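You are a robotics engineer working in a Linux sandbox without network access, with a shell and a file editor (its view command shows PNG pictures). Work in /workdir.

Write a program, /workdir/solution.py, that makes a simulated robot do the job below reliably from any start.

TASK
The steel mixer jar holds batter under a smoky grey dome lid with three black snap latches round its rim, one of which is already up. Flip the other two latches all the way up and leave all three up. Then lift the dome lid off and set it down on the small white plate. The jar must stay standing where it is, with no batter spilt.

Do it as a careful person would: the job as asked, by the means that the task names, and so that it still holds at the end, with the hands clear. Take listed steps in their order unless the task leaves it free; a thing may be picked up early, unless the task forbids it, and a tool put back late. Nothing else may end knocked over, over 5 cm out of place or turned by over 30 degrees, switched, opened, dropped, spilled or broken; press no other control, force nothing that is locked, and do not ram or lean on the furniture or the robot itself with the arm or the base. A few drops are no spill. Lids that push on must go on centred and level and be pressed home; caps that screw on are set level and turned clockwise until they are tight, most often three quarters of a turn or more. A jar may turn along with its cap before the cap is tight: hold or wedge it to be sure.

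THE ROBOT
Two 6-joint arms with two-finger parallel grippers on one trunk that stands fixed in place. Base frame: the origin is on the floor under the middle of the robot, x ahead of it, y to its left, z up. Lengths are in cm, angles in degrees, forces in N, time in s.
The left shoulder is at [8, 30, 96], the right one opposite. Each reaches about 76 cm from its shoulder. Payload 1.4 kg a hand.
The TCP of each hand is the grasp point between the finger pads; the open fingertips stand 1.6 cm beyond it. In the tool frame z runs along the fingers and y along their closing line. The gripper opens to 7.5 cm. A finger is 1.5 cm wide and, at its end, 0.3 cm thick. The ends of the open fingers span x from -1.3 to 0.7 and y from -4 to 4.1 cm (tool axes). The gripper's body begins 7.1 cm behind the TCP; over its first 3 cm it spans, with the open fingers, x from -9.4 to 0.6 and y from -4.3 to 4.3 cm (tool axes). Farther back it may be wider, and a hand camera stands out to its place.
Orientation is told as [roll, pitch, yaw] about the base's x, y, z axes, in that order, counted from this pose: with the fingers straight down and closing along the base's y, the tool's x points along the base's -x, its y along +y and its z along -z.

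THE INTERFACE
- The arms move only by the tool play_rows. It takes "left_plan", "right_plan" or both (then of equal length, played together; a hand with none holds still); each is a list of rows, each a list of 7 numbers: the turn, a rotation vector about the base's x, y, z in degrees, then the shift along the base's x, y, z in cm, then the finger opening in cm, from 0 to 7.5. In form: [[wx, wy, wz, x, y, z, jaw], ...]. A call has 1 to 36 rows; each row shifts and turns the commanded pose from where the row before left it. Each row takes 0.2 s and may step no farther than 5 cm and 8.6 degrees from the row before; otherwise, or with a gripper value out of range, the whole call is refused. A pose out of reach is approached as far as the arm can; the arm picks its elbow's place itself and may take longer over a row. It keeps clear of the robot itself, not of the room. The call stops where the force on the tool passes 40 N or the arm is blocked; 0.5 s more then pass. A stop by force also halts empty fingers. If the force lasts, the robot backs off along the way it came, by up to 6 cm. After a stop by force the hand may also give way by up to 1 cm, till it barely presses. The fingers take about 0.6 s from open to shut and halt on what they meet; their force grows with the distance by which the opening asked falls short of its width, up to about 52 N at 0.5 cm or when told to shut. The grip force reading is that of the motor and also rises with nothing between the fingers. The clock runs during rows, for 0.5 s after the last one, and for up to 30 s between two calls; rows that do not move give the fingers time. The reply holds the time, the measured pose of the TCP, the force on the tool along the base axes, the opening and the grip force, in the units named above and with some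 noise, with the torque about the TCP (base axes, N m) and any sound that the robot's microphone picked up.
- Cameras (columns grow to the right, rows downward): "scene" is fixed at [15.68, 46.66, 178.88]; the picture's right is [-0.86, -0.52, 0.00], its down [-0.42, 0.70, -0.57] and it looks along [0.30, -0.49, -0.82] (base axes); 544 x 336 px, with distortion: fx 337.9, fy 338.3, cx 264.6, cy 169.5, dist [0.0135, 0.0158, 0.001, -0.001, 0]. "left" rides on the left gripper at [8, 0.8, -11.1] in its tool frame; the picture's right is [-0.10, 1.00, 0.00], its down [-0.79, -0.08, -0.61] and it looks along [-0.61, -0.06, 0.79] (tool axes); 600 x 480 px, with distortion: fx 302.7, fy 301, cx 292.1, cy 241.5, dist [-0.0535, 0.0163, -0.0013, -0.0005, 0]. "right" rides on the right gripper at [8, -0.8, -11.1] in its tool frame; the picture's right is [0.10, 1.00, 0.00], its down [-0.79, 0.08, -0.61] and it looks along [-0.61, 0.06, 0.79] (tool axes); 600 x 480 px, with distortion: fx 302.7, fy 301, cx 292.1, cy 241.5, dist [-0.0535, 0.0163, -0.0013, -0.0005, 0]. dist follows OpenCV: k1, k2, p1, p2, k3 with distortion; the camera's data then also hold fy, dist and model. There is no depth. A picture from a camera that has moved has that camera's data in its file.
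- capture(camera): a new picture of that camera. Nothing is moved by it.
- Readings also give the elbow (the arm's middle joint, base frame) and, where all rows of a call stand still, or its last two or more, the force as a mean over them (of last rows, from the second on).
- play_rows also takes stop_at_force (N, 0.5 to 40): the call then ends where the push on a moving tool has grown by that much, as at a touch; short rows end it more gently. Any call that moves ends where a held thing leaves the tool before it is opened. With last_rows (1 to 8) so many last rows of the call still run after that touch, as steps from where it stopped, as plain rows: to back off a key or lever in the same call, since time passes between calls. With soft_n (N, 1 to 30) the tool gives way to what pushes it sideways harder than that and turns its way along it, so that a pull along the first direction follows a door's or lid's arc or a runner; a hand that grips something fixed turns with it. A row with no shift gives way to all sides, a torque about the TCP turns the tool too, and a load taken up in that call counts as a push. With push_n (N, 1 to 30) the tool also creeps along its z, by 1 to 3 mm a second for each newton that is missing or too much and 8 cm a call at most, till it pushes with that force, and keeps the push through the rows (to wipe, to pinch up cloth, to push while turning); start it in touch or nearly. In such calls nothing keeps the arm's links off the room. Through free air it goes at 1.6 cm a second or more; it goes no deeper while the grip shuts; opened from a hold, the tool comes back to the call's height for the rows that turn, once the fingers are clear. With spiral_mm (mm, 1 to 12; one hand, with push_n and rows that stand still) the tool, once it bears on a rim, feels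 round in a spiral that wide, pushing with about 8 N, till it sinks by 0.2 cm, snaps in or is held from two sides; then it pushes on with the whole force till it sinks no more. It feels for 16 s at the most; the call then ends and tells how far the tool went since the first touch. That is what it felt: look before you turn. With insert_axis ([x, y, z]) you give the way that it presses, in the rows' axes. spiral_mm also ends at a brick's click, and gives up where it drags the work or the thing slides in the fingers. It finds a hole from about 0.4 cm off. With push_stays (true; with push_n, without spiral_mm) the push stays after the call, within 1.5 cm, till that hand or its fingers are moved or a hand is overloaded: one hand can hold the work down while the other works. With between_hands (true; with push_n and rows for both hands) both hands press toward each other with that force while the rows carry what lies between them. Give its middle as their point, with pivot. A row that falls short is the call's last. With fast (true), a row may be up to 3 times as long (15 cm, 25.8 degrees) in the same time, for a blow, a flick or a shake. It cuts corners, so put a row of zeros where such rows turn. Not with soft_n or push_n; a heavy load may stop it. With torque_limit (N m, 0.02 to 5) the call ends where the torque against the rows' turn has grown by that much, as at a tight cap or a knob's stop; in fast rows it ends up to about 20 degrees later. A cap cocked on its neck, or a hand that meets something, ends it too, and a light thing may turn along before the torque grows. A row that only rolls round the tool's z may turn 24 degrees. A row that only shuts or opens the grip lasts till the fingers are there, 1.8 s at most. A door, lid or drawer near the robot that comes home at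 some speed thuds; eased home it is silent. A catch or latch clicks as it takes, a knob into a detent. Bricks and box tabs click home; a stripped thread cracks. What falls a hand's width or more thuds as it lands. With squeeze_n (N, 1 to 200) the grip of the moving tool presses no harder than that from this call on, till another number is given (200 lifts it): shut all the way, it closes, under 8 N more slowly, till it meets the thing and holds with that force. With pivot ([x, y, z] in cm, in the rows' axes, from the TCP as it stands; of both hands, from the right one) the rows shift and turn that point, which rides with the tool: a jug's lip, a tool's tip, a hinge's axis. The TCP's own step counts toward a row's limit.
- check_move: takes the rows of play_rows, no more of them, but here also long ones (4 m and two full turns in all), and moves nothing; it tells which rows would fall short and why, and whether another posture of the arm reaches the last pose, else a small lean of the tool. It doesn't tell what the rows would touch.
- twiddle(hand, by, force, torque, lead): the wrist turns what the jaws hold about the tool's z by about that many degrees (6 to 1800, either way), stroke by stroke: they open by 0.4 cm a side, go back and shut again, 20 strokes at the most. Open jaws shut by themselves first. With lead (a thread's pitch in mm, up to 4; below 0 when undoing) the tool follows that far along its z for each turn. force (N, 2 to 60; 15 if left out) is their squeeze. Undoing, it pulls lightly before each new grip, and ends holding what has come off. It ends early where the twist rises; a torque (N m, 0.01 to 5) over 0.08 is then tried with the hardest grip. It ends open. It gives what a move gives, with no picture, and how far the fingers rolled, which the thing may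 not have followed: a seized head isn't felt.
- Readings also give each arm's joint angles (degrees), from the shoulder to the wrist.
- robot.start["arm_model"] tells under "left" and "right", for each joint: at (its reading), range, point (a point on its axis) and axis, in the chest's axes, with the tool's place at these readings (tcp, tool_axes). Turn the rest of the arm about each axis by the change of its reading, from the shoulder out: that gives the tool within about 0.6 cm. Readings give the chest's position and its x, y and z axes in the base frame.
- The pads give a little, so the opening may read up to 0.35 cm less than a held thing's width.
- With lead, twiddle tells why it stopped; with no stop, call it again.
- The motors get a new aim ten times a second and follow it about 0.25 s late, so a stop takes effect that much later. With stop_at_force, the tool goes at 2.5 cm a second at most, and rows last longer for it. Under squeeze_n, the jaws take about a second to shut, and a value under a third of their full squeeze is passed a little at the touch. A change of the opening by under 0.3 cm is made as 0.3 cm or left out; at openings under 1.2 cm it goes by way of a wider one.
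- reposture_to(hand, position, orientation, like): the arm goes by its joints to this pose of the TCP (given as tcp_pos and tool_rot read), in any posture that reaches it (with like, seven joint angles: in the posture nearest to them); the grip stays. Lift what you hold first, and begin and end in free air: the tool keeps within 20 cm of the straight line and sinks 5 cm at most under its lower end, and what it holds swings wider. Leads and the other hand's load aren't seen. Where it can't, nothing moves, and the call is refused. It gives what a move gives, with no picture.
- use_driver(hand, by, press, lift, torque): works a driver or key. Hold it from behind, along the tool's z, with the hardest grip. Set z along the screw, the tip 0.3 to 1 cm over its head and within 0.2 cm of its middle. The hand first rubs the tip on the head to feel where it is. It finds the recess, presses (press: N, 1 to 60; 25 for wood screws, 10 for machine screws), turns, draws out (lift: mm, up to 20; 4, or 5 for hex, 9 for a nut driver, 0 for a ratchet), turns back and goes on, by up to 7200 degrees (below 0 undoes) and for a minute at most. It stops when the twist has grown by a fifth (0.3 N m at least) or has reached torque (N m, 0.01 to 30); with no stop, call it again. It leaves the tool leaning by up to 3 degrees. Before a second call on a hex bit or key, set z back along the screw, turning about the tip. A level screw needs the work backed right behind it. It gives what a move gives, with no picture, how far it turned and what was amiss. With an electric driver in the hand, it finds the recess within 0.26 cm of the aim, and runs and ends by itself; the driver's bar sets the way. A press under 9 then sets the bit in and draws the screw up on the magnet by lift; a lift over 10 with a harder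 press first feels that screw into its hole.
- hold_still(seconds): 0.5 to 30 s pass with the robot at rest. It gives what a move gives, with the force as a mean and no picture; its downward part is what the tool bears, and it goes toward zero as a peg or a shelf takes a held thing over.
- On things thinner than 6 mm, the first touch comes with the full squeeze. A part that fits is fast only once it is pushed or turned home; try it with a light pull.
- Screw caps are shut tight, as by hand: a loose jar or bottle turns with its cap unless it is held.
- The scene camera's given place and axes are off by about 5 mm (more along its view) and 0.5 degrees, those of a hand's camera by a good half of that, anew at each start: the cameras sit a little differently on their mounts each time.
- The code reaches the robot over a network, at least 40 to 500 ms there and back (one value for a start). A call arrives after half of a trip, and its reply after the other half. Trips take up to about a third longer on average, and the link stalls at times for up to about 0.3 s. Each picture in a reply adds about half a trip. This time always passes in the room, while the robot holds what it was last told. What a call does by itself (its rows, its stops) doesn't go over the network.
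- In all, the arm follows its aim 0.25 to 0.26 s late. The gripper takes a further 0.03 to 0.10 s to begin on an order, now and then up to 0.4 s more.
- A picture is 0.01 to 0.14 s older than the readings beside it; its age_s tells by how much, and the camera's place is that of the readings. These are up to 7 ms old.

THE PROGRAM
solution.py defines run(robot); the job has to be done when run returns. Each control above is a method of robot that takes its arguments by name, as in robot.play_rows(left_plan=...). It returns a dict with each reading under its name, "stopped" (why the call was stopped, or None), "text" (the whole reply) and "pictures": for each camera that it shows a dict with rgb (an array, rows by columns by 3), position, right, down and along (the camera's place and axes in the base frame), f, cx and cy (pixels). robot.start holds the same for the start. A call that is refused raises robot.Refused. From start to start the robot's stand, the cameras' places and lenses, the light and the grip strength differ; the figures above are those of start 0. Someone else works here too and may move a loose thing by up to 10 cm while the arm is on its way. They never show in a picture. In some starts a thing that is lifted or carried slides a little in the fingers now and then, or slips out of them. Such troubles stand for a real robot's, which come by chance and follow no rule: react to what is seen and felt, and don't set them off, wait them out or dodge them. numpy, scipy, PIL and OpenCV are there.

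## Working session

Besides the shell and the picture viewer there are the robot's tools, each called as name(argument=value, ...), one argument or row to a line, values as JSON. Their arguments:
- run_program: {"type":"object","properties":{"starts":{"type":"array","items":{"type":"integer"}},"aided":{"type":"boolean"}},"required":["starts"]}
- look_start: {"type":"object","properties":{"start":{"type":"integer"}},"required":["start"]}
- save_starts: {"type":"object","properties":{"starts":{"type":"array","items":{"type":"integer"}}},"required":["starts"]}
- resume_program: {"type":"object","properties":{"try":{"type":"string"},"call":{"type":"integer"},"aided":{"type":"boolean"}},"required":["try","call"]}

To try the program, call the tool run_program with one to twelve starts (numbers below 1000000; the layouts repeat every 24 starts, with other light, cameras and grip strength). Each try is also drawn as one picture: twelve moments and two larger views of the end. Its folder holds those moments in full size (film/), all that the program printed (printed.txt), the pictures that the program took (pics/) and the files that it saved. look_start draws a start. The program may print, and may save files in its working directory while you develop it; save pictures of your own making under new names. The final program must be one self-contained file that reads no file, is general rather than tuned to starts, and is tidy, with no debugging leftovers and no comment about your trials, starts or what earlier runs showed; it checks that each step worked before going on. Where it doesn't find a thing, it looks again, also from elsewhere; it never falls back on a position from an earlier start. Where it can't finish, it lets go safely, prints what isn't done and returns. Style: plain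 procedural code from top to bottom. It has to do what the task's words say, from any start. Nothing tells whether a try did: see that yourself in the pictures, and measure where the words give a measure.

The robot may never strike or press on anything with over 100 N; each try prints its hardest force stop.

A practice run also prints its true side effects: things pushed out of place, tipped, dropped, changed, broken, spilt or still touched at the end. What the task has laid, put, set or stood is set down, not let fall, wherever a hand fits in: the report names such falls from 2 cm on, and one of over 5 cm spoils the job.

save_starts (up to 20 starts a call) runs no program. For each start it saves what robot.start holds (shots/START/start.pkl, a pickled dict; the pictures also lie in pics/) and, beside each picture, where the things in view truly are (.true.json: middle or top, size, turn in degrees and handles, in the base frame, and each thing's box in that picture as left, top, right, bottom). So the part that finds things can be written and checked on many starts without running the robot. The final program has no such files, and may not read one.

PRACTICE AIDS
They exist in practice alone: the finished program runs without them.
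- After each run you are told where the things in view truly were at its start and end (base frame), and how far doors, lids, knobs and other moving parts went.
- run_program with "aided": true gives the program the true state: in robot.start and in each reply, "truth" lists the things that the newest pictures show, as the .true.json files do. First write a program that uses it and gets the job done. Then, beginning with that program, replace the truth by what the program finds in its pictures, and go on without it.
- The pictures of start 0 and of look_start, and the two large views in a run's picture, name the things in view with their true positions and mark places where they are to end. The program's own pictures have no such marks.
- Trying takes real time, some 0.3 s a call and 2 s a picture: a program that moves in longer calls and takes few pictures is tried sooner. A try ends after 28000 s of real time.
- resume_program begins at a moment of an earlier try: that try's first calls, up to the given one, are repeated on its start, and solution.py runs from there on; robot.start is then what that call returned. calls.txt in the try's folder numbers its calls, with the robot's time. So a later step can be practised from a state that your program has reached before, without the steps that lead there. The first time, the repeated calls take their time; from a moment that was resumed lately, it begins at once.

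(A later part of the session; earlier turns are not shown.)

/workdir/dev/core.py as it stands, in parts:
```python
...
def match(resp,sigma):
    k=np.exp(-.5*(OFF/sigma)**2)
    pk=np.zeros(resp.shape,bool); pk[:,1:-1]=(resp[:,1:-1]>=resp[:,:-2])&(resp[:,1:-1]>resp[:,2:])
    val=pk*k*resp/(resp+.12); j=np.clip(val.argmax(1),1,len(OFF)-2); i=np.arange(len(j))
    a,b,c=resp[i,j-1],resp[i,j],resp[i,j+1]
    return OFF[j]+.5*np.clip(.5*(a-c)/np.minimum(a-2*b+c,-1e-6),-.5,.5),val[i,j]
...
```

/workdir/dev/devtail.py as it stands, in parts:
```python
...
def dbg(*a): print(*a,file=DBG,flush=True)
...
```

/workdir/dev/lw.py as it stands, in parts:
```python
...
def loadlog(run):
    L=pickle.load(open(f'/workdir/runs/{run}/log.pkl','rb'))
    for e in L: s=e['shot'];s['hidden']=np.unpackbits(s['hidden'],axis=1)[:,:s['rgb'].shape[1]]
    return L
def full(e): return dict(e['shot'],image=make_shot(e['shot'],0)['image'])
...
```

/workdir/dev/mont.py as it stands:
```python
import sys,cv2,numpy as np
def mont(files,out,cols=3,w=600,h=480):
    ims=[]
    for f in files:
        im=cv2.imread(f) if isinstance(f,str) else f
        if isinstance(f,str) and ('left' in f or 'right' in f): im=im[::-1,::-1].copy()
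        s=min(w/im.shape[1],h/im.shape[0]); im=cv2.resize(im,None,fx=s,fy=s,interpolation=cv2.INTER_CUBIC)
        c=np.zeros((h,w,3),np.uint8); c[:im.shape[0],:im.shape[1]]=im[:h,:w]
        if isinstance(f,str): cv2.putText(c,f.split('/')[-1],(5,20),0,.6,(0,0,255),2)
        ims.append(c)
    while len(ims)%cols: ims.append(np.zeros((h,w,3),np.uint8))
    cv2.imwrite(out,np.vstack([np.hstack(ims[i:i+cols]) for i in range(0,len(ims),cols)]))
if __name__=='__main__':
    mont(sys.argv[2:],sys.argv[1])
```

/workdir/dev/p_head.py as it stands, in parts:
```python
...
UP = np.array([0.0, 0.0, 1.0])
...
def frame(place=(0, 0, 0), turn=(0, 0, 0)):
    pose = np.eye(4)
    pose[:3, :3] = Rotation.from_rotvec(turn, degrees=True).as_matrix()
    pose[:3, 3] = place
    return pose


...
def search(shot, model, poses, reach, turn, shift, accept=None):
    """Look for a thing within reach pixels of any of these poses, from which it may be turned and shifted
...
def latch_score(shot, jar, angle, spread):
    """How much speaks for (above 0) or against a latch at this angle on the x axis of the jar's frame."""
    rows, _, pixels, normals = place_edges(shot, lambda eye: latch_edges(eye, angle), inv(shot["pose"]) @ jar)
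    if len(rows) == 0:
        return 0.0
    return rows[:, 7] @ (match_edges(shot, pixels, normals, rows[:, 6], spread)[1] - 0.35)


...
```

run_program(
  starts=[0,1],
  aided=true,
)

```text
start 0: the program ran to its end; ended at 157 s after 126 calls; force stops 0; side effects: none; picture: runs/017_start0/film.png
truly, at the start (base frame, cm): back lid clamp middle [56.7, -5.9, 107.8], turned to -0.0 degrees (shut 0.0, open 115.0); right lid clamp middle [56.8, 8.0, 107.8], turned to -0.0 degrees (shut 0.0, open 115.0); mixer jar middle [62.4, 0.7, 99.4], turned -13.0 degrees; side plate middle [49.0, 27.0, 91.0], turned -90.0 degrees; right pot cupboard door middle [38.9, -32.4, 51.0], turned to 0.0 degrees (shut 0.0, open 108.0); potato stick middle [69.0, -37.5, 93.3], turned 58.0 degrees; potato stick middle [71.1, -40.5, 92.9], turned -2.0 degrees; potato stick middle [70.6, -42.3, 92.2], turned -17.0 degrees; potato stick middle [71.9, -38.3, 92.3], turned -23.0 degrees; left pot cupboard door middle [38.9, 12.4, 51.0], turned to 0.0 degrees (shut 0.0, open 108.0); scalloped glass bowl middle [72.0, -39.5, 92.6], turned -90.0 degrees; potato stick middle [71.7, -43.5, 92.5], turned -5.0 degrees; potato stick middle [73.9, -36.1, 92.1], turned -26.0 degrees; potato stick middle [74.1, -38.2, 92.3], turned -21.0 degrees
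truly, at the end (base frame, cm): back lid clamp middle [49.9, 18.3, 95.2], turned to 114.4 degrees (shut 0.0, open 115.0); right lid clamp middle [41.8, 30.7, 94.8], turned to 114.1 degrees (shut 0.0, open 115.0); mixer jar middle [62.4, 0.6, 99.4], turned -12.0 degrees; lid stopper middle [49.6, 27.1, 101.1], turned 21.0 degrees; dome lid middle [49.6, 27.0, 95.6], turned 21.0 degrees; side plate middle [49.0, 27.0, 91.0], turned -90.0 degrees; front lid clamp middle [56.8, 31.7, 95.5], turned to 113.8 degrees (shut 0.0, open 115.0); potato stick middle [69.0, -37.5, 93.3], turned 58.0 degrees; potato stick middle [71.1, -40.5, 92.9], turned -2.0 degrees; potato stick middle [70.6, -42.3, 92.2], turned -17.0 degrees; potato stick middle [71.9, -38.3, 92.3], turned -23.0 degrees; potato stick middle [71.9, -39.2, 92.1], turned -20.0 degrees; potato stick middle [71.3, -41.3, 91.9], turned -15.0 degrees; scalloped glass bowl middle [72.0, -39.5, 92.6], turned -90.0 degrees; potato stick middle [71.7, -43.5, 92.5], turned -5.0 degrees; potato stick middle [72.5, -40.5, 92.1], turned -19.0 degrees
truly, parts that move: back lid clamp turns from 0 (shut) to 115 (open) degrees: -0 at the start, -0 to 115 on the way, 114.4 at the end; right lid clamp turns from 0 (shut) to 115 (open) degrees: -0 at the start, -0 to 115 on the way, 114.1 at the end; right pot cupboard door turns from 0 (shut) to 108 (open) degrees: 0 at the start, 0 to 0 on the way, 0 at the end; left pot cupboard door turns from 0 (shut) to 108 (open) degrees: 0 at the start, 0 to 0 on the way, 0 at the end; front lid clamp turns from 0 (shut) to 115 (open) degrees: 114.8 at the start, 113.8 to 114.8 on the way, 113.8 at the end
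Done: the three latches are up and the lid lies on the plate.

start 1: the program ran to its end; ended at 158 s after 127 calls; force stops 0; side effects: none; picture: runs/017_start1/film.png
truly, at the start (base frame, cm): back lid clamp middle [51.7, -10.9, 107.8], turned to -0.0 degrees (shut 0.0, open 115.0); right lid clamp middle [51.8, 3.0, 107.8], turned to -0.0 degrees (shut 0.0, open 115.0); mixer jar middle [57.4, -4.3, 99.4], turned -13.0 degrees; side plate middle [44.0, 22.0, 91.0], turned -90.0 degrees; potato stick middle [64.0, -42.5, 93.3], turned 58.0 degrees; purple spoon middle [69.9, 27.2, 90.7], turned -6.0 degrees; dome lid middle [56.0, -4.0, 111.7], turned -13.0 degrees; potato stick middle [65.6, -47.3, 92.2], turned -17.0 degrees; potato stick middle [66.1, -45.5, 92.9], turned -2.0 degrees; lid stopper middle [56.3, -4.1, 117.1], turned -13.0 degrees; potato stick middle [66.7, -48.5, 92.5], turned -5.0 degrees; potato stick middle [66.3, -46.3, 91.9], turned -15.0 degrees
truly, at the end (base frame, cm): back lid clamp middle [44.6, 12.8, 95.5], turned to 114.3 degrees (shut 0.0, open 115.0); right lid clamp middle [36.8, 25.4, 94.7], turned to 114.3 degrees (shut 0.0, open 115.0); mixer jar middle [57.7, -4.4, 99.4], turned -12.0 degrees; lid stopper middle [44.6, 21.8, 101.1], turned 19.0 degrees; dome lid middle [44.6, 21.5, 95.6], turned 19.0 degrees; side plate middle [44.0, 22.0, 91.0], turned -90.0 degrees; front lid clamp middle [51.9, 26.0, 95.3], turned to 113.3 degrees (shut 0.0, open 115.0); potato stick middle [64.0, -42.5, 93.3], turned 58.0 degrees; potato stick middle [66.1, -45.5, 92.9], turned -2.0 degrees; potato stick middle [66.9, -43.3, 92.3], turned -23.0 degrees; potato stick middle [65.6, -47.3, 92.2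], turned -17.0 degrees; potato stick middle [66.9, -44.2, 92.1], turned -20.0 degrees; potato stick middle [67.6, -41.8, 92.0], turned -22.0 degrees; scalloped glass bowl middle [67.0, -44.5, 92.6], turned -90.0 degrees; potato stick middle [66.3, -46.3, 91.9], turned -15.0 degrees; potato stick middle [67.5, -45.5, 92.1], turned -19.0 degrees
truly, parts that move: back lid clamp turns from 0 (shut) to 115 (open) degrees: -0 at the start, -0 to 115 on the way, 114.3 at the end; right lid clamp turns from 0 (shut) to 115 (open) degrees: -0 at the start, -0 to 115 on the way, 114.3 at the end; front lid clamp turns from 0 (shut) to 115 (open) degrees: 114.8 at the start, 113.3 to 114.8 on the way, 113.3 at the end
Not done: the lid lies on the plate, but a latch is no longer all the way up
```

View /workdir/runs/017_start1/film.png

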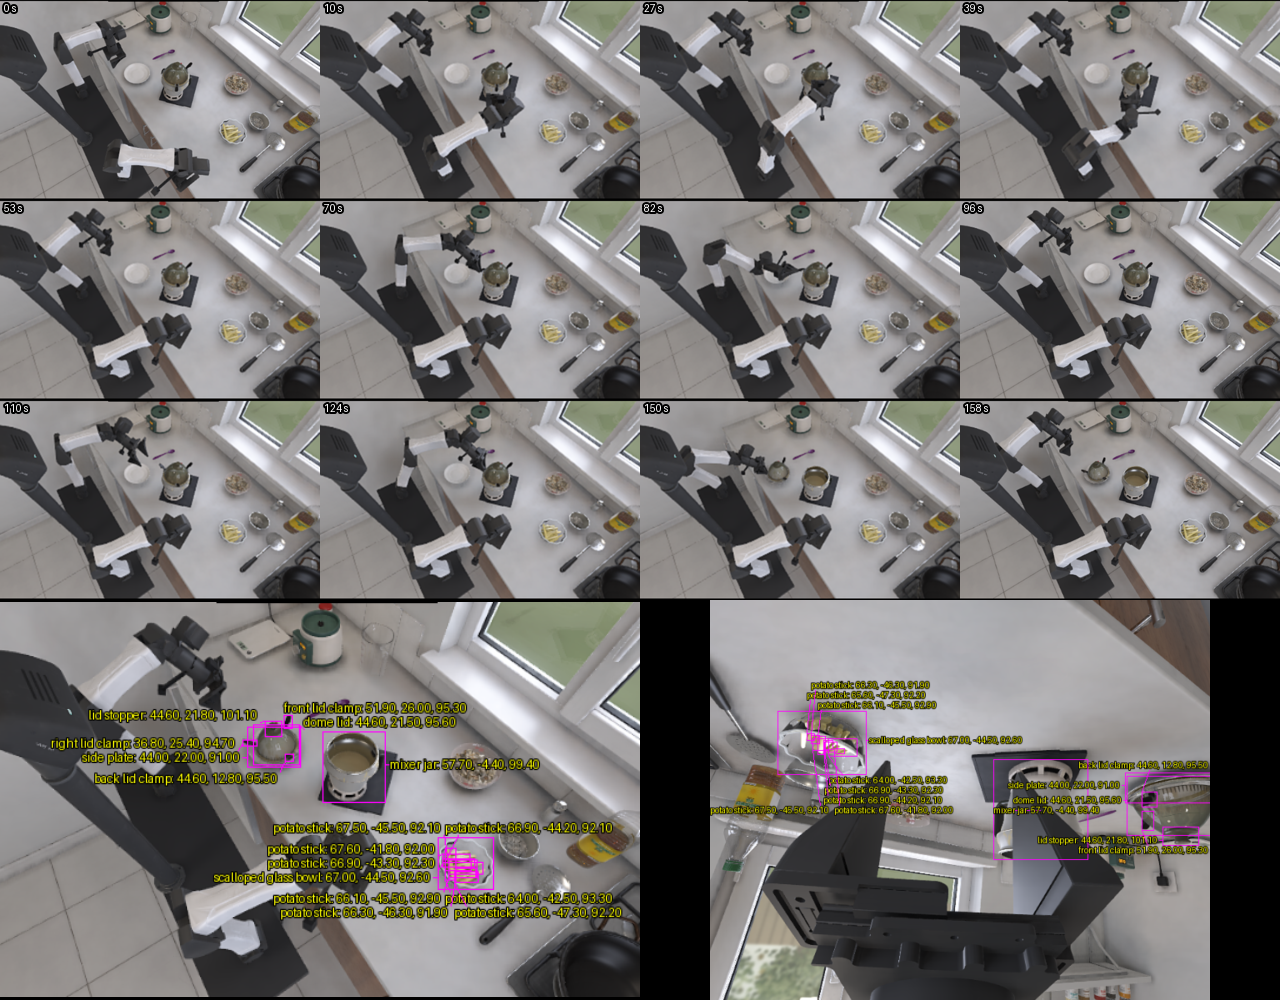

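```bash
cd /workdir/runs; grep -v '^  #' 017_start1/dbg.txt | cut -c1-150 | tail -42; echo; grep -v '^  #' 017_start0/dbg.txt | cut -c1-150 | tail -12
```

```text
[39] search_counter<find_lid jar_edges q 0.49 at [ 55.42  -5.59 110.17] az 0 tilt 0.1
=> find_latches (np.float64(29.9), [(0, True), (120, True), (-120, True)])
[40] inspect<take_lid jar_edges q 0.53 at [ 56.5   -3.47 107.77] az 122 tilt 3.2
=> measure_latch (11.4, (0, 115))
[41] inspect<take_lid <lambda> q 0.55 at [ 56.41  -3.37 107.81] az 122 tilt 3.4
=> inspect ('jar_edges', 115)
[42] follow<take_lid <lambda> q 0.55 at [ 56.53  -3.57 108.3 ] az 122 tilt 3.3
[43] follow<take_lid <lambda> q 0.53 at [ 56.6   -3.61 108.41] az 122 tilt 3.1
[44] follow<take_lid <lambda> q 0.54 at [ 56.65  -3.63 108.49] az 122 tilt 3.1
[45] follow<line_up <lambda> q 0.52 at [ 56.61  -3.63 108.53] az 122 tilt 2.9
[46] follow<line_up <lambda> q 0.51 at [ 56.66  -3.64 108.55] az 122 tilt 2.9
[47] follow<take_lid <lambda> q 0.51 at [ 56.69  -3.63 108.51] az 122 tilt 3.0
[48] check_hold<lift lifted_lid_edges q 0.52 at [ 56.47  -3.46 110.97] az 123 tilt 4.2
[49] check_hold<lift lifted_lid_edges q 0.44 at [ 56.5   -4.22 110.57] az 120 tilt 7.1
=> check_hold (array([ 7.51, -0.  , 18.76]), array([159.64,  -0.12, -82.15]))
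[50] lift<move_lid body_edges q 0.53 at [ 56.66  -3.63 108.76] az 122 tilt 2.4
[51] check_hold<sight_plate lifted_lid_edges q 0.55 at [ 39.8   23.09 103.36] az 155 tilt 0.7
[52] check_hold<sight_plate lifted_lid_edges q 0.56 at [ 39.64  23.14 103.47] az 155 tilt 0.5
=> check_hold (array([ 7.52, -0.02, 18.74]), array([159.76,  -0.24, -81.57]))
[53] sight_plate<set_down plate_edges q 0.56 at [43.97 21.94 90.  ] az 154 tilt 3.5
[54] check_hold<hover lifted_lid_edges q 0.55 at [44.39 22.27 99.01] az 155 tilt 2.6
[55] check_hold<hover lifted_lid_edges q 0.55 at [44.34 22.28 99.03] az 154 tilt 2.4
=> check_hold (array([ 7.53, -0.01, 18.74]), array([159.75,  -0.53, -81.34]))
[56] hover<set_down plate_edges q 0.52 at [44.12 21.72 90.42] az 155 tilt 3.6
[57] check_hold<hover lifted_lid_edges q 0.52 at [44.47 21.62 98.18] az 154 tilt 4.1
[58] check_hold<hover lifted_lid_edges q 0.54 at [44.43 21.48 98.15] az 153 tilt 4.4
=> check_hold (array([ 7.52, -0.01, 18.74]), array([159.78,  -0.43, -81.2 ]))
[59] hover<set_down plate_edges q 0.47 at [44.09 21.83 90.43] az 155 tilt 3.6
[60] check_hold<hover lifted_lid_edges q 0.54 at [44.65 21.54 95.71] az 154 tilt 3.5
[61] check_hold<hover lifted_lid_edges q 0.55 at [44.68 21.49 95.65] az 154 tilt 3.9
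=> check_hold (array([ 7.49,  0.  , 18.75]), array([159.71,   0.05, -81.34]))
[62] hover<set_down plate_edges q 0.44 at [44.23 21.8  90.5 ] az 155 tilt 3.6
=> hover 3.682283546529007
=> touch_down True
[63] lies_on_plate<move_lid <lambda> q 0.59 at [44.76 21.65 91.85] az 155 tilt 3.1
=> measure_latch (9.0, (0, 115))
=> measure_latch (8.3, (-4, 65))
=> measure_latch (4.0, (0, 110))
[64] lies_on_plate<move_lid plate_edges q 0.44 at [45.96 21.28 89.28] az 1 tilt 2.0
[65] lies_on_plate<move_lid <lambda> q 0.45 at [44.1  21.51 92.15] az 158 tilt 4.5
[66] lies_on_plate<move_lid plate_edges q 0.62 at [43.53 21.87 90.25] az 2 tilt 3.4
=> lies_on_plate True

=> check_hold (array([ 7.71, -0.02, 18.71]), array([-152.92,   -1.11,   94.17]))
[61] hover<set_down plate_edges q 0.48 at [49.65 27.41 92.85] az 154 tilt 5.4
=> hover 3.2324777552693575
=> touch_down True
[62] lies_on_plate<move_lid <lambda> q 0.61 at [49.86 27.96 94.28] az 155 tilt 7.0
=> measure_latch (9.6, (0, 115))
=> measure_latch (2.0, (4, 45))
=> measure_latch (3.5, (0, 15))
[63] lies_on_plate<move_lid plate_edges q 0.4 at [46.2  26.2  92.45] az -1 tilt 2.0
[64] lies_on_plate<move_lid <lambda> q 0.44 at [49.95 28.32 94.3 ] az 156 tilt 6.7
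[65] lies_on_plate<move_lid plate_edges q 0.62 at [49.73 28.32 92.18] az -1 tilt 4.9
=> lies_on_plate True
```

```bash
cd /workdir/dev; cat lw.py; python lw.py 017_start1 63 64 65 66; ls ../runs/017_start1/pics | tail -4
```

```text
import sys,pickle,numpy as np,cv2
from mont import mont
np.set_printoptions(precision=2,suppress=True,linewidth=170)
exec(open('/workdir/dev/p_head.py').read()+open('/workdir/dev/p_move.py').read()+open('/workdir/dev/p_task.py').read())
def loadlog(run):
    L=pickle.load(open(f'/workdir/runs/{run}/log.pkl','rb'))
    for e in L: s=e['shot'];s['hidden']=np.unpackbits(s['hidden'],axis=1)[:,:s['rgb'].shape[1]]
    return L
def full(e): return dict(e['shot'],image=make_shot(e['shot'],0)['image'])
def show(e,label='',s=2,px=None):
    im=cv2.resize(e['shot']['rgb'][:,:,::-1],None,fx=s,fy=s,interpolation=cv2.INTER_CUBIC)
    for p in (e['px'] if px is None else px): cv2.circle(im,tuple(((p+.5)*s-.5).round().astype(int)),2,(0,0,255),-1)
    if e['shot']['rgb'].shape[0]==480: im=im[::-1,::-1][200:].copy()
    cv2.putText(im,f"{label} {e['tag']} {e['q']:.2f}",(5,35),0,1.2,(0,255,255),3)
    return im
if __name__=='__main__':
    L=loadlog(sys.argv[1]);mont([show(L[int(i)],i) for i in sys.argv[2:]],'/workdir/pics/a.png',3 if len(sys.argv)>4 else 2,600,380)
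145_left.json
145_left.png
147_left.json
147_left.png
```

View /workdir/pics/a.png

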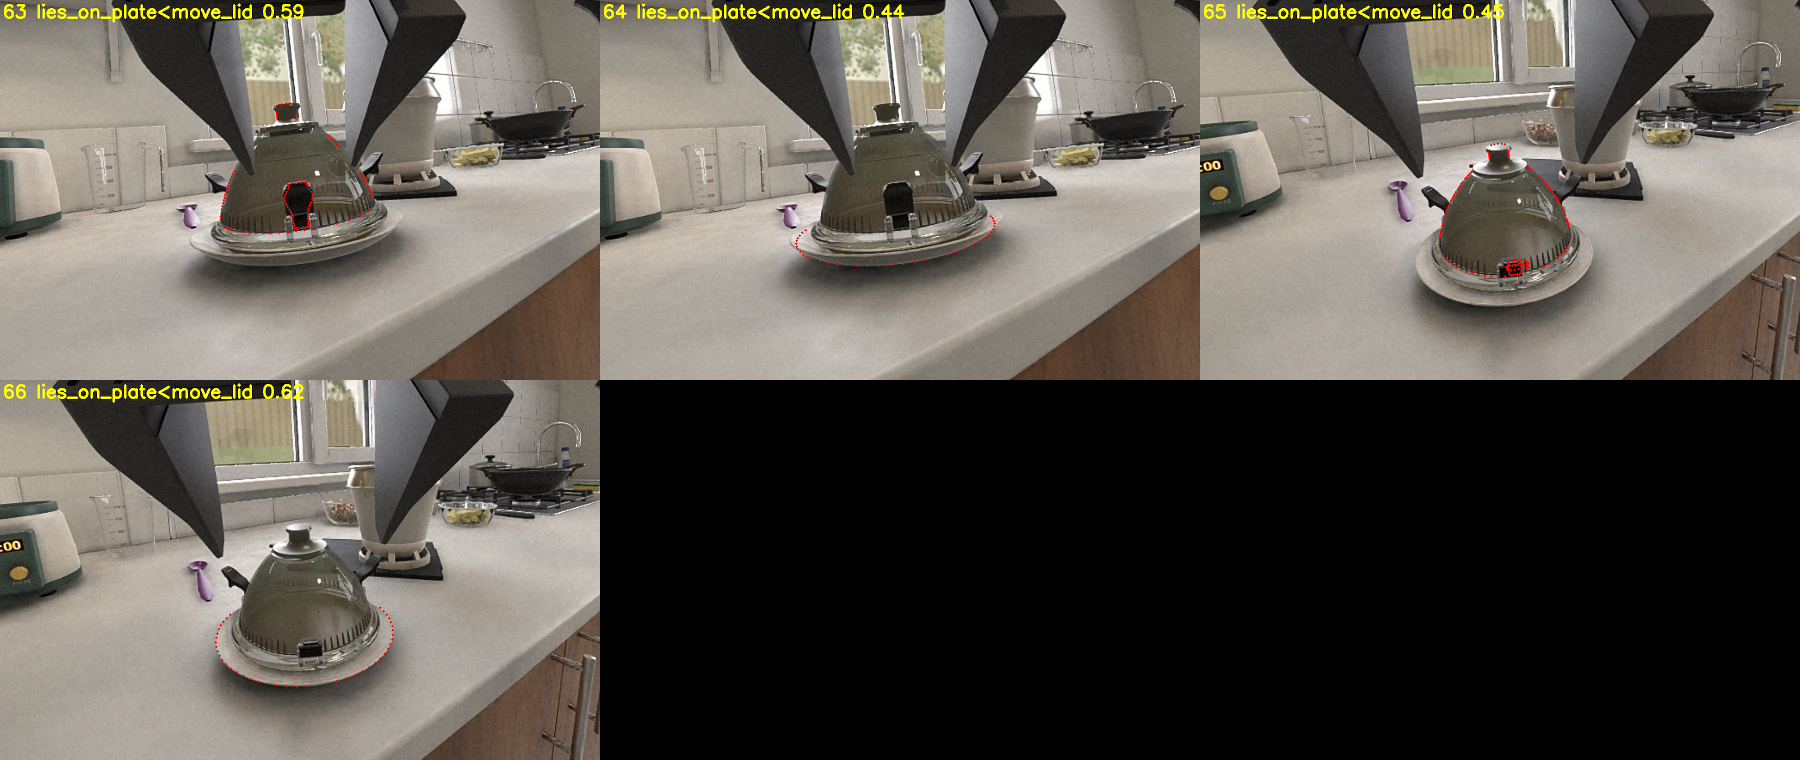

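```bash
cd /workdir/dev; cat > e15.py <<'E'
from lw import *
import glob
for run in sys.argv[1:]:
    L=loadlog(run)
    for i,e in enumerate(L):
        if e['tag'].startswith('lies_on') and e['jar'][2,3]<85:
            s=full(e)
            o=[]
            for az in (0,121,-121):
                f=e['jar']@frame(turn=UP*az)
                sc=np.array([max(latch_score(s,f@frame(turn=UP*t),a,2.5) for t in range(-8,9,2)) for a in (0,30,60,80,95,115)])
                o.append(sc.round(1))
            print(run,i,round(e['q'],2),*o)
E
python e15.py 017_start0 017_start1
```

```text
017_start0 62 0.61 [-5.2 -2.3  2.9  2.4  3.3  9.6] [ 1.2  1.3 -0.2  1.5  0.1  0.8] [ 2.8  2.3 -0.6  3.2  1.6  1.7]
017_start0 64 0.44 [-2.2 -2.9 -1.2  0.6  0.5 -0.1] [2.6 0.3 2.2 6.  5.7 6.6] [ 2.2 -5.2 -0.8  2.5  6.9  8.6]
017_start1 63 0.59 [-3.4 -0.7  3.   1.2  3.3  9. ] [0.5 1.  1.6 2.2 2.8 3.4] [ 3.1  2.7 -2.3  3.1  2.2  2.4]
017_start1 65 0.45 [-1.5 -2.  -0.8  3.1  5.8  3.1] [2.3 0.4 3.4 5.2 4.  3.2] [ 2.  -2.7  1.2  2.7  8.1  7.9]
```

run_program(
  starts=[2,3,6,10,23,24],
  aided=true,
)

```text
start 2: the program ran to its end; ended at 164 s after 130 calls; force stops 0; side effects: none; picture: runs/018_start2/film.png
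truly, at the start (base frame, cm): back lid clamp middle [51.7, -5.9, 107.8], turned to -0.0 degrees (shut 0.0, open 115.0); right lid clamp middle [51.8, 8.0, 107.8], turned to -0.0 degrees (shut 0.0, open 115.0); mixer jar middle [57.4, 0.7, 99.4], turned -13.0 degrees; side plate middle [44.0, 27.0, 91.0], turned -90.0 degrees; dome lid middle [56.0, 1.0, 111.7], turned -13.0 degrees; lid stopper middle [56.3, 0.9, 117.1], turned -13.0 degrees; potato stick middle [64.0, -37.5, 93.3], turned 58.0 degrees; purple spoon middle [69.9, 32.2, 90.7], turned -6.0 degrees; potato stick middle [65.6, -42.3, 92.2], turned -17.0 degrees; potato stick middle [66.1, -40.5, 92.9], turned -2.0 degrees; black board middle [62.0, 1.9, 90.4], turned -50.0 degrees; potato stick middle [66.7, -43.5, 92.5], turned -5.0 degrees; potato stick middle [66.9, -39.2, 92.1], turned -20.0 degrees
truly, at the end (base frame, cm): back lid clamp middle [45.2, 17.9, 95.5], turned to 114.0 degrees (shut 0.0, open 115.0); right lid clamp middle [36.6, 30.0, 94.7], turned to 114.1 degrees (shut 0.0, open 115.0); mixer jar middle [57.4, 0.7, 99.4], turned -15.0 degrees; lid stopper middle [44.6, 26.8, 101.1], turned 23.0 degrees; dome lid middle [44.6, 26.6, 95.6], turned 23.0 degrees; side plate middle [44.0, 27.0, 91.0], turned -90.0 degrees; front lid clamp middle [51.6, 31.6, 95.3], turned to 113.2 degrees (shut 0.0, open 115.0); potato stick middle [64.0, -37.5, 93.3], turned 58.0 degrees; potato stick middle [66.1, -40.5, 92.9], turned -2.0 degrees; potato stick middle [65.6, -42.3, 92.2], turned -17.0 degrees; potato stick middle [66.9, -38.3, 92.3], turned -23.0 degrees; potato stick middle [66.9, -39.2, 92.1], turned -20.0 degrees; potato stick middle [66.3, -41.3, 91.9], turned -15.0 degrees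; scalloped glass bowl middle [67.0, -39.5, 92.6], turned -90.0 degrees; potato stick middle [67.6, -36.8, 92.0], turned -22.0 degrees; potato stick middle [66.7, -43.5, 92.5], turned -5.0 degrees
truly, parts that move: back lid clamp turns from 0 (shut) to 115 (open) degrees: -0 at the start, -0 to 115 on the way, 114 at the end; right lid clamp turns from 0 (shut) to 115 (open) degrees: -0 at the start, -0 to 115 on the way, 114.1 at the end; front lid clamp turns from 0 (shut) to 115 (open) degrees: 114.8 at the start, 113.2 to 114.8 on the way, 113.2 at the end
Done: the three latches are up and the lid lies on the plate.

start 3: the program ran to its end; ended at 215 s after 127 calls; force stops 0; side effects: none; picture: runs/018_start3/film.png
truly, at the start (base frame, cm): back lid clamp middle [56.7, -5.9, 107.8], turned to -0.0 degrees (shut 0.0, open 115.0); right lid clamp middle [56.8, 8.0, 107.8], turned to -0.0 degrees (shut 0.0, open 115.0); mixer jar middle [62.4, 0.7, 99.4], turned -13.0 degrees; side plate middle [49.0, 27.0, 91.0], turned -90.0 degrees; right pot cupboard door middle [38.9, -32.4, 51.0], turned to 0.0 degrees (shut 0.0, open 108.0); potato stick middle [69.0, -37.5, 93.3], turned 58.0 degrees; potato stick middle [71.1, -40.5, 92.9], turned -2.0 degrees; potato stick middle [70.6, -42.3, 92.2], turned -17.0 degrees; left pot cupboard door middle [38.9, 12.4, 51.0], turned to 0.0 degrees (shut 0.0, open 108.0); scalloped glass bowl middle [72.0, -39.5, 92.6], turned -90.0 degrees; potato stick middle [71.7, -43.5, 92.5], turned -5.0 degrees; potato stick middle [74.1, -38.2, 92.3], turned -21.0 degrees
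truly, at the end (base frame, cm): back lid clamp middle [49.7, 18.2, 95.3], turned to 114.1 degrees (shut 0.0, open 115.0); right lid clamp middle [41.9, 30.8, 94.8], turned to 114.1 degrees (shut 0.0, open 115.0); mixer jar middle [62.4, 0.8, 99.4], turned -15.0 degrees; lid stopper middle [49.6, 27.0, 101.1], turned 20.0 degrees; dome lid middle [49.6, 26.9, 95.6], turned 20.0 degrees; side plate middle [49.0, 27.0, 91.0], turned -90.0 degrees; front lid clamp middle [57.0, 31.4, 95.5], turned to 113.3 degrees (shut 0.0, open 115.0); potato stick middle [69.0, -37.5, 93.3], turned 58.0 degrees; potato stick middle [71.1, -40.5, 92.9], turned -2.0 degrees; potato stick middle [70.6, -42.3, 92.2], turned -17.0 degrees; potato stick middle [71.9, -38.3, 92.3], turned -23.0 degrees; potato stick middle [71.9, -39.2, 92.1], turned -20.0 degrees; potato stick middle [71.3, -41.3, 91.9], turned -15.0 degrees; scalloped glass bowl middle [72.0, -39.5, 92.6], turned -90.0 degrees; potato stick middle [71.7, -43.5, 92.5], turned -5.0 degrees; potato stick middle [72.5, -40.5, 92.1], turned -19.0 degrees
truly, parts that move: back lid clamp turns from 0 (shut) to 115 (open) degrees: -0 at the start, -0 to 115 on the way, 114.1 at the end; right lid clamp turns from 0 (shut) to 115 (open) degrees: -0 at the start, -0 to 115 on the way, 114.1 at the end; right pot cupboard door turns from 0 (shut) to 108 (open) degrees: 0 at the start, 0 to 0 on the way, 0 at the end; left pot cupboard door turns from 0 (shut) to 108 (open) degrees: 0 at the start, 0 to 0 on the way, 0 at the end; front lid clamp turns from 0 (shut) to 115 (open) degrees: 114.8 at the start, 113.3 to 114.8 on the way, 113.3 at the end
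Done: the three latches are up and the lid lies on the plate.

start 6: the program ran to its end; ended at 198 s after 129 calls; force stops 0; side effects: none; picture: runs/018_start6/film.png
truly, at the start (base frame, cm): right lid clamp middle [56.8, 8.0, 107.8], turned to -0.0 degrees (shut 0.0, open 115.0); mixer jar middle [62.4, 0.7, 99.4], turned -13.0 degrees; side plate middle [49.0, 27.0, 91.0], turned -90.0 degrees; right pot cupboard door middle [38.9, -32.4, 51.0], turned to 0.0 degrees (shut 0.0, open 108.0); potato stick middle [69.0, -37.5, 93.3], turned 58.0 degrees; potato stick middle [71.1, -40.5, 92.9], turned -2.0 degrees; potato stick middle [70.6, -42.3, 92.2], turned -17.0 degrees; left pot cupboard door middle [38.9, 12.4, 51.0], turned to 0.0 degrees (shut 0.0, open 108.0); scalloped glass bowl middle [72.0, -39.5, 92.6], turned -90.0 degrees; potato stick middle [71.7, -43.5, 92.5], turned -5.0 degrees; potato stick middle [74.1, -38.2, 92.3], turned -21.0 degrees
truly, at the end (base frame, cm): back lid clamp middle [50.0, 18.0, 95.3], turned to 114.2 degrees (shut 0.0, open 115.0); right lid clamp middle [42.0, 30.5, 94.7], turned to 113.9 degrees (shut 0.0, open 115.0); mixer jar middle [62.3, 0.5, 99.4], turned -16.0 degrees; lid stopper middle [49.7, 26.9, 101.1], turned 20.0 degrees; dome lid middle [49.8, 26.7, 95.6], turned 20.0 degrees; side plate middle [49.1, 26.8, 91.0], turned -88.0 degrees; front lid clamp middle [57.1, 31.4, 95.5], turned to 113.1 degrees (shut 0.0, open 115.0); potato stick middle [69.0, -37.5, 93.3], turned 58.0 degrees; potato stick middle [71.1, -40.5, 92.9], turned -2.0 degrees; potato stick middle [70.6, -42.3, 92.2], turned -17.0 degrees; scalloped glass bowl middle [72.0, -39.5, 92.6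], turned -90.0 degrees; potato stick middle [71.7, -43.5, 92.5], turned -5.0 degrees
truly, parts that move: right lid clamp turns from 0 (shut) to 115 (open) degrees: -0 at the start, -0 to 115 on the way, 113.9 at the end; right pot cupboard door turns from 0 (shut) to 108 (open) degrees: 0 at the start, 0 to 0 on the way, 0 at the end; left pot cupboard door turns from 0 (shut) to 108 (open) degrees: 0 at the start, 0 to 0 on the way, 0 at the end; front lid clamp turns from 0 (shut) to 115 (open) degrees: 114.8 at the start, 113.1 to 114.8 on the way, 113.1 at the end; back lid clamp turns from 0 (shut) to 115 (open) degrees: -0 at the start, -0 to 115 on the way, 114.2 at the end
Done: the three latches are up and the lid lies on the plate.

start 10: the program ran to its end; ended at 173 s after 122 calls; force stops 0; side effects: none; picture: runs/018_start10/film.png
truly, at the start (base frame, cm): back lid clamp middle [51.7, -10.9, 107.8], turned to -0.0 degrees (shut 0.0, open 115.0); right lid clamp middle [51.8, 3.0, 107.8], turned to -0.0 degrees (shut 0.0, open 115.0); mixer jar middle [57.4, -4.3, 99.4], turned -13.0 degrees; side plate middle [44.0, 22.0, 91.0], turned -90.0 degrees; potato stick middle [64.0, -42.5, 93.3], turned 58.0 degrees; potato stick middle [65.6, -47.3, 92.2], turned -17.0 degrees; potato stick middle [66.1, -45.5, 92.9], turned -2.0 degrees; purple spoon middle [69.9, 27.2, 90.7], turned -6.0 degrees; dome lid middle [56.0, -4.0, 111.7], turned -13.0 degrees; potato stick middle [66.7, -48.5, 92.5], turned -5.0 degrees; potato stick middle [66.9, -43.3, 92.3], turned -23.0 degrees; potato stick middle [66.9, -44.2, 92.1], turned -20.0 degrees; scalloped glass bowl middle [67.0, -44.5, 92.6], turned -90.0 degrees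; potato stick middle [67.5, -45.5, 92.1], turned -19.0 degrees; lid stopper middle [56.3, -4.1, 117.1], turned -13.0 degrees
truly, at the end (base frame, cm): back lid clamp middle [45.1, 13.2, 95.3], turned to 114.4 degrees (shut 0.0, open 115.0); right lid clamp middle [36.8, 25.4, 94.8], turned to 114.5 degrees (shut 0.0, open 115.0); mixer jar middle [57.3, -4.4, 99.4], turned -13.0 degrees; lid stopper middle [44.6, 22.0, 101.1], turned 22.0 degrees; dome lid middle [44.7, 21.9, 95.6], turned 22.0 degrees; side plate middle [44.0, 22.0, 91.0], turned -90.0 degrees; front lid clamp middle [51.8, 26.7, 95.4], turned to 113.9 degrees (shut 0.0, open 115.0); potato stick middle [64.0, -42.5, 93.3], turned 58.0 degrees; potato stick middle [66.1, -45.5, 92.9], turned -2.0 degrees; potato stick middle [66.9, -43.3, 92.3], turned -23.0 degrees; potato stick middle [66.9, -44.2, 92.1], turned -20.0 degrees; potato stick middle [65.6, -47.3, 92.2], turned -17.0 degrees; potato stick middle [67.6, -41.8, 92.0], turned -22.0 degrees; scalloped glass bowl middle [67.0, -44.5, 92.6], turned -90.0 degrees; potato stick middle [66.3, -46.3, 91.9], turned -15.0 degrees; potato stick middle [67.5, -45.5, 92.1], turned -19.0 degrees
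truly, parts that move: back lid clamp turns from 0 (shut) to 115 (open) degrees: -0 at the start, -0 to 115 on the way, 114.4 at the end; right lid clamp turns from 0 (shut) to 115 (open) degrees: -0 at the start, -0 to 115 on the way, 114.5 at the end; front lid clamp turns from 0 (shut) to 115 (open) degrees: 114.8 at the start, 113.9 to 114.8 on the way, 113.9 at the end
Done: the three latches are up and the lid lies on the plate.

start 23: the program ran to its end; ended at 204 s after 123 calls; force stops 0; side effects: none; picture: runs/018_start23/film.png
truly, at the start (base frame, cm): back lid clamp middle [51.7, -5.9, 107.8], turned to -0.0 degrees (shut 0.0, open 115.0); right lid clamp middle [51.8, 8.0, 107.8], turned to -0.0 degrees (shut 0.0, open 115.0); mixer jar middle [57.4, 0.7, 99.4], turned -13.0 degrees; side plate middle [44.0, 27.0, 91.0], turned -90.0 degrees; dome lid middle [56.0, 1.0, 111.7], turned -13.0 degrees; lid stopper middle [56.3, 0.9, 117.1], turned -13.0 degrees; potato stick middle [64.0, -37.5, 93.3], turned 58.0 degrees; purple spoon middle [69.9, 32.2, 90.7], turned -6.0 degrees; potato stick middle [65.6, -42.3, 92.2], turned -17.0 degrees; potato stick middle [66.1, -40.5, 92.9], turned -2.0 degrees; potato stick middle [66.7, -43.5, 92.5], turned -5.0 degrees; potato stick middle [66.3, -41.3, 91.9], turned -15.0 degrees; black board middle [62.0, 1.9, 90.4], turned -50.0 degrees; potato stick middle [66.9, -39.2, 92.1], turned -20.0 degrees; potato stick middle [66.9, -38.3, 92.3], turned -23.0 degrees; scalloped glass bowl middle [67.0, -39.5, 92.6], turned -90.0 degrees
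truly, at the end (base frame, cm): back lid clamp middle [45.3, 18.2, 95.2], turned to 114.2 degrees (shut 0.0, open 115.0); right lid clamp middle [37.0, 30.4, 94.7], turned to 114.0 degrees (shut 0.0, open 115.0); mixer jar middle [57.4, 0.8, 99.4], turned -13.0 degrees; lid stopper middle [44.8, 27.0, 101.1], turned 22.0 degrees; dome lid middle [44.9, 26.9, 95.6], turned 22.0 degrees; side plate middle [44.1, 26.9, 91.0], turned -89.0 degrees; front lid clamp middle [52.0, 31.8, 95.6], turned to 113.3 degrees (shut 0.0, open 115.0); potato stick middle [64.0, -37.5, 93.3], turned 58.0 degrees; potato stick middle [66.1, -40.5, 92.9], turned -2.0 degrees; potato stick middle [65.6, -42.3, 92.2], turned -17.0 degrees; potato stick middle [66.9, -38.3, 92.3], turned -23.0 degrees; potato stick middle [66.9, -39.2, 92.1], turned -20.0 degrees; potato stick middle [66.3, -41.3, 91.9], turned -15.0 degrees; scalloped glass bowl middle [67.0, -39.5, 92.6], turned -90.0 degrees; potato stick middle [67.6, -36.8, 92.0], turned -22.0 degrees; potato stick middle [66.7, -43.5, 92.5], turned -5.0 degrees
truly, parts that move: back lid clamp turns from 0 (shut) to 115 (open) degrees: -0 at the start, -0 to 115 on the way, 114.2 at the end; right lid clamp turns from 0 (shut) to 115 (open) degrees: -0 at the start, -0 to 115 on the way, 114 at the end; front lid clamp turns from 0 (shut) to 115 (open) degrees: 114.8 at the start, 113.3 to 114.8 on the way, 113.3 at the end
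Done: the three latches are up and the lid lies on the plate.

start 24: the program ran to its end; ended at 219 s after 140 calls; force stops 0; side effects: none; picture: runs/018_start24/film.png
truly, at the start (base frame, cm): back lid clamp middle [56.7, -5.9, 107.8], turned to -0.0 degrees (shut 0.0, open 115.0); right lid clamp middle [56.8, 8.0, 107.8], turned to -0.0 degrees (shut 0.0, open 115.0); mixer jar middle [62.4, 0.7, 99.4], turned -13.0 degrees; side plate middle [49.0, 27.0, 91.0], turned -90.0 degrees; right pot cupboard door middle [38.9, -32.4, 51.0], turned to 0.0 degrees (shut 0.0, open 108.0); potato stick middle [69.0, -37.5, 93.3], turned 58.0 degrees; potato stick middle [71.1, -40.5, 92.9], turned -2.0 degrees; potato stick middle [70.6, -42.3, 92.2], turned -17.0 degrees; left pot cupboard door middle [38.9, 12.4, 51.0], turned to 0.0 degrees (shut 0.0, open 108.0); scalloped glass bowl middle [72.0, -39.5, 92.6], turned -90.0 degrees; potato stick middle [71.7, -43.5, 92.5], turned -5.0 degrees; potato stick middle [74.1, -38.2, 92.3], turned -21.0 degrees
truly, at the end (base frame, cm): back lid clamp middle [49.9, 18.1, 95.3], turned to 114.0 degrees (shut 0.0, open 115.0); right lid clamp middle [42.0, 30.6, 94.7], turned to 113.9 degrees (shut 0.0, open 115.0); mixer jar middle [62.4, 0.7, 99.4], turned -11.0 degrees; lid stopper middle [49.6, 26.9, 101.1], turned 20.0 degrees; dome lid middle [49.7, 26.7, 95.6], turned 20.0 degrees; side plate middle [49.0, 26.9, 91.0], turned -89.0 degrees; front lid clamp middle [57.1, 31.4, 95.5], turned to 113.2 degrees (shut 0.0, open 115.0); potato stick middle [69.0, -37.5, 93.3], turned 58.0 degrees; potato stick middle [71.1, -40.5, 92.9], turned -2.0 degrees; potato stick middle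 [70.6, -42.3, 92.2], turned -17.0 degrees; potato stick middle [71.9, -38.3, 92.3], turned -23.0 degrees; potato stick middle [71.9, -39.2, 92.1], turned -20.0 degrees; potato stick middle [71.3, -41.3, 91.9], turned -15.0 degrees; scalloped glass bowl middle [72.0, -39.5, 92.6], turned -90.0 degrees; potato stick middle [71.7, -43.5, 92.5], turned -5.0 degrees; potato stick middle [72.5, -40.5, 92.1], turned -19.0 degrees
truly, parts that move: back lid clamp turns from 0 (shut) to 115 (open) degrees: -0 at the start, -0 to 115 on the way, 114 at the end; right lid clamp turns from 0 (shut) to 115 (open) degrees: -0 at the start, -0 to 115 on the way, 113.9 at the end; right pot cupboard door turns from 0 (shut) to 108 (open) degrees: 0 at the start, 0 to 0 on the way, 0 at the end; left pot cupboard door turns from 0 (shut) to 108 (open) degrees: 0 at the start, 0 to 0 on the way, 0 at the end; front lid clamp turns from 0 (shut) to 115 (open) degrees: 114.8 at the start, 113.2 to 114.8 on the way, 113.2 at the end
Done: the three latches are up and the lid lies on the plate.
```

```bash
cd /workdir/dev; python e15.py 018_start2 018_start3 018_start6 018_start10 018_start23 018_start24; cat > summ.py <<'E'
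import sys,re,glob,collections
for d in sorted(glob.glob(f'/workdir/runs/{sys.argv[1]}_*'),key=lambda s:int(s.split('start')[-1])):
    q=collections.defaultdict(list);ex=[]
    for l in open(d+'/dbg.txt'):
        m=re.match(r'\[\d+\] (\S+) (\S+) q ([\d.]+)',l)
        if m: q[m[1].split('<')[0]+('P' if 'plate' in m[2] else '')].append(float(m[3]))
        if l.startswith('=> inspect'): ex.append(l.split(',')[-1].strip(') \n')+('L' if 'lid_e' in l else ''))
        if l.startswith('=> hover'): ex.append('h'+l.split()[-1][:4])
        if l.startswith('=> touch'): ex.append(l.split()[-1][0])
        if l.startswith('=> find_lat'): ex.append('fl'+re.search(r'\(([\d.]+)\)',l)[1])
    print(d.split('start')[-1],' '.join(f'{k[:5]+k[-1]}:{min(v):.2f}' for k,v in q.items()),'|',' '.join(ex))
E
python summ.py 018
```

```text
018_start2 65 0.6 [-2.8 -0.9  0.5 -0.1  1.8  8.1] [0.7 0.7 0.1 2.3 2.6 3.6] [ 3.4  1.6 -4.1  3.6  3.1  2.8]
018_start2 67 0.45 [-3.5 -3.8 -1.9  3.6  3.6  2.4] [ 1.9 -1.8  3.7  4.4  4.   5.2] [ 1.9 -2.3  2.   2.2  7.9  8.9]
018_start3 60 0.59 [-4.3 -2.7  2.9  3.7  3.5  9.6] [ 1.1  0.7 -0.   1.2  0.3  0.7] [ 2.7  2.5 -1.7  2.   1.5  1.8]
018_start3 62 0.47 [-3.2 -3.4 -1.4  3.6  5.   2.2] [ 2.  -1.6  2.2  5.7  3.9  5.1] [ 1.9 -2.5  2.3  2.4  7.5  9.1]
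018_start6 65 0.58 [-4.4 -1.9  3.2  3.1  3.7  9.4] [1.  0.8 0.1 2.2 1.1 2.4] [ 2.4  2.7 -1.4  3.2  1.6  2. ]
018_start6 67 0.47 [-3.1 -3.1 -0.9  3.3  5.6  3.2] [ 2.  -1.5  2.5  5.7  5.4  6.6] [ 2.2 -1.7  3.   2.8  7.9  8.5]
018_start10 58 0.63 [-5.  -2.8  2.8  5.   1.6  9.7] [ 0.9  0.4 -0.2  1.1  2.6  2.2] [2.2 2.6 0.9 0.8 1.8 2.3]
018_start10 60 0.44 [-3.4 -3.7 -1.7  3.3  5.   1.8] [ 1.9 -1.9  1.6  5.   5.6  5. ] [ 2.1 -1.8  2.4  2.1  8.2  8.5]
018_start23 59 0.62 [-4.9 -2.3  2.5  2.9  2.5  9.1] [0.2 0.9 0.4 2.  2.7 2.9] [ 2.6  1.9 -1.7  3.   1.4  1.7]
018_start23 61 0.45 [-3.  -3.6 -1.7  3.8  5.3  1.7] [ 1.9 -2.2  1.5  4.9  5.3  5.1] [ 2.1 -2.   2.   2.7  8.9  8.2]
018_start24 71 0.55 [-6.  -2.9  0.1  0.9  1.2  8.7] [ 0.7  0.8 -0.4  0.5  0.1  0.4] [ 2.4  2.1 -0.9  2.6  0.7  0.3]
018_start24 73 0.41 [-3.3 -3.6 -2.5  2.7  4.   1.2] [ 1.7 -0.8  1.3  4.7  3.4  4. ] [ 1.7 -5.5  0.2  1.9  8.2  6.9]
2 searcr:0.50 inspet:0.47 follow:0.37 searcP:0.30 checkd:0.42 liftt:0.49 sightP:0.00 hoverP:0.38 lies_e:0.45 lies_P:0.41 | fl32.7 5 115 0 115 fl22.1 115 h3.25 T
3 searcr:0.54 inspet:0.49 follow:0.41 searcP:0.33 checkd:0.42 liftt:0.50 sightP:0.50 hoverP:0.50 lies_e:0.47 lies_P:0.48 | fl34.0 0 115 0 115 fl23.5 115 h3.17 T
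6 searcr:0.51 inspet:0.51 follow:0.42 searcP:0.51 checkd:0.52 liftt:0.49 sightP:0.49 hoverP:0.49 lies_e:0.47 lies_P:0.52 | fl26.7 0 115 0 115 fl17.7 115 h3.13 T
10 searcr:0.51 inspet:0.48 follow:0.42 searcP:0.00 checkd:0.47 liftt:0.52 sightP:0.50 hoverP:0.45 lies_e:0.44 lies_P:0.49 | fl34.2 5 115 0 115 fl32.5 115 h3.26 T
23 searcr:0.44 inspet:0.44 follow:0.43 searcP:0.45 checkd:0.45 liftt:0.51 sightP:0.45 hoverP:0.46 lies_e:0.45 lies_P:0.46 | fl18.3 0 115 0 115 fl22.1 115 h3.43 T
24 searcr:0.53 inspet:0.41 follow:0.38 searcP:0.25 checkd:0.40 liftt:0.44 sightP:0.42 hoverP:0.40 lies_e:0.41 lies_P:0.40 | fl35.6 0 115 0 115 fl21.1 115 h3.22 T
```

```bash
cd /workdir/dev; grep -v '^  #' ../runs/018_start2/dbg.txt | cut -c1-120 | grep -A8 'lift<move' | tail -9;  grep 'searc.*plate' ../runs/018_start{2,24,10,3}/dbg.txt | cut -c1-130
```

```text
[52] lift<move_lid body_edges q 0.49 at [ 55.93   1.23 109.3 ] az 118 tilt 2.7
[53] check_hold<sight_plate lifted_lid_edges q 0.43 at [ 41.99  27.36 103.19] az 154 tilt 2.1
[54] check_hold<sight_plate lifted_lid_edges q 0.55 at [ 42.12  27.42 102.81] az 155 tilt 5.2
=> check_hold (array([ 7.28, -0.01, 18.89]), array([-155.81,    0.08,   89.99]))
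[55] sight_plate<set_down plate_edges q 0.0 at [34.23 13.88 92.  ] az 155 tilt 0.0
[56] check_hold<sight_plate lifted_lid_edges q 0.57 at [ 41.27  28.04 104.86] az 155 tilt 13.6
[57] check_hold<sight_plate lifted_lid_edges q 0.57 at [ 41.26  28.06 104.91] az 155 tilt 13.1
=> check_hold (array([ 7.26, -0.  , 18.88]), array([-155.9 ,    0.1 ,   89.71]))
[58] sight_plate<set_down plate_edges q 0.44 at [43.94 25.57 91.27] az 155 tilt 2.4
../runs/018_start2/dbg.txt:[35] search_counter<find_plate plate_edges q 0.3 at [82.27 -5.03 91.94] az 0 tilt 0.1
../runs/018_start2/dbg.txt:[36] search_counter<find_plate plate_edges q 0.49 at [ 69.77 -44.86  95.45] az -2 tilt 1.9
../runs/018_start2/dbg.txt:[37] search_counter<find_plate plate_edges q 0.56 at [46.23 25.88 91.45] az 2 tilt 0.4
../runs/018_start24/dbg.txt:[38] search_counter<find_plate plate_edges q 0.25 at [46.62 11.34 91.81] az 0 tilt 0.1
../runs/018_start24/dbg.txt:[39] search_counter<find_plate plate_edges q 0.51 at [49.85 28.62 92.15] az 0 tilt 4.9
../runs/018_start24/dbg.txt:[40] search_counter<find_plate plate_edges q 0.54 at [50.21 27.13 94.67] az 1 tilt 2.5
../runs/018_start10/dbg.txt:[35] search_counter<find_plate plate_edges q 0.31 at [ 80.96 -10.53  91.53] az 0 tilt 0.2
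../runs/018_start10/dbg.txt:[36] search_counter<find_plate plate_edges q 0.0 at [ 35. -40.  92.] az 0 tilt 0.0
../runs/018_start10/dbg.txt:[37] search_counter<find_plate plate_edges q 0.57 at [47.6  20.89 93.55] az 1 tilt 3.6
../runs/018_start3/dbg.txt:[35] search_counter<find_plate plate_edges q 0.33 at [86.83 -4.29 92.84] az 0 tilt 0.4
../runs/018_start3/dbg.txt:[36] search_counter<find_plate plate_edges q 0.58 at [49.93 27.58 92.85] az 0 tilt 2.1
../runs/018_start3/dbg.txt:[37] search_counter<find_plate plate_edges q 0.56 at [48.64 26.73 93.67] az 1 tilt 1.4
```

```bash
cd /workdir/dev; python lw.py 018_start2 35 36 37 55 58 0
```

```text
(no output)
```

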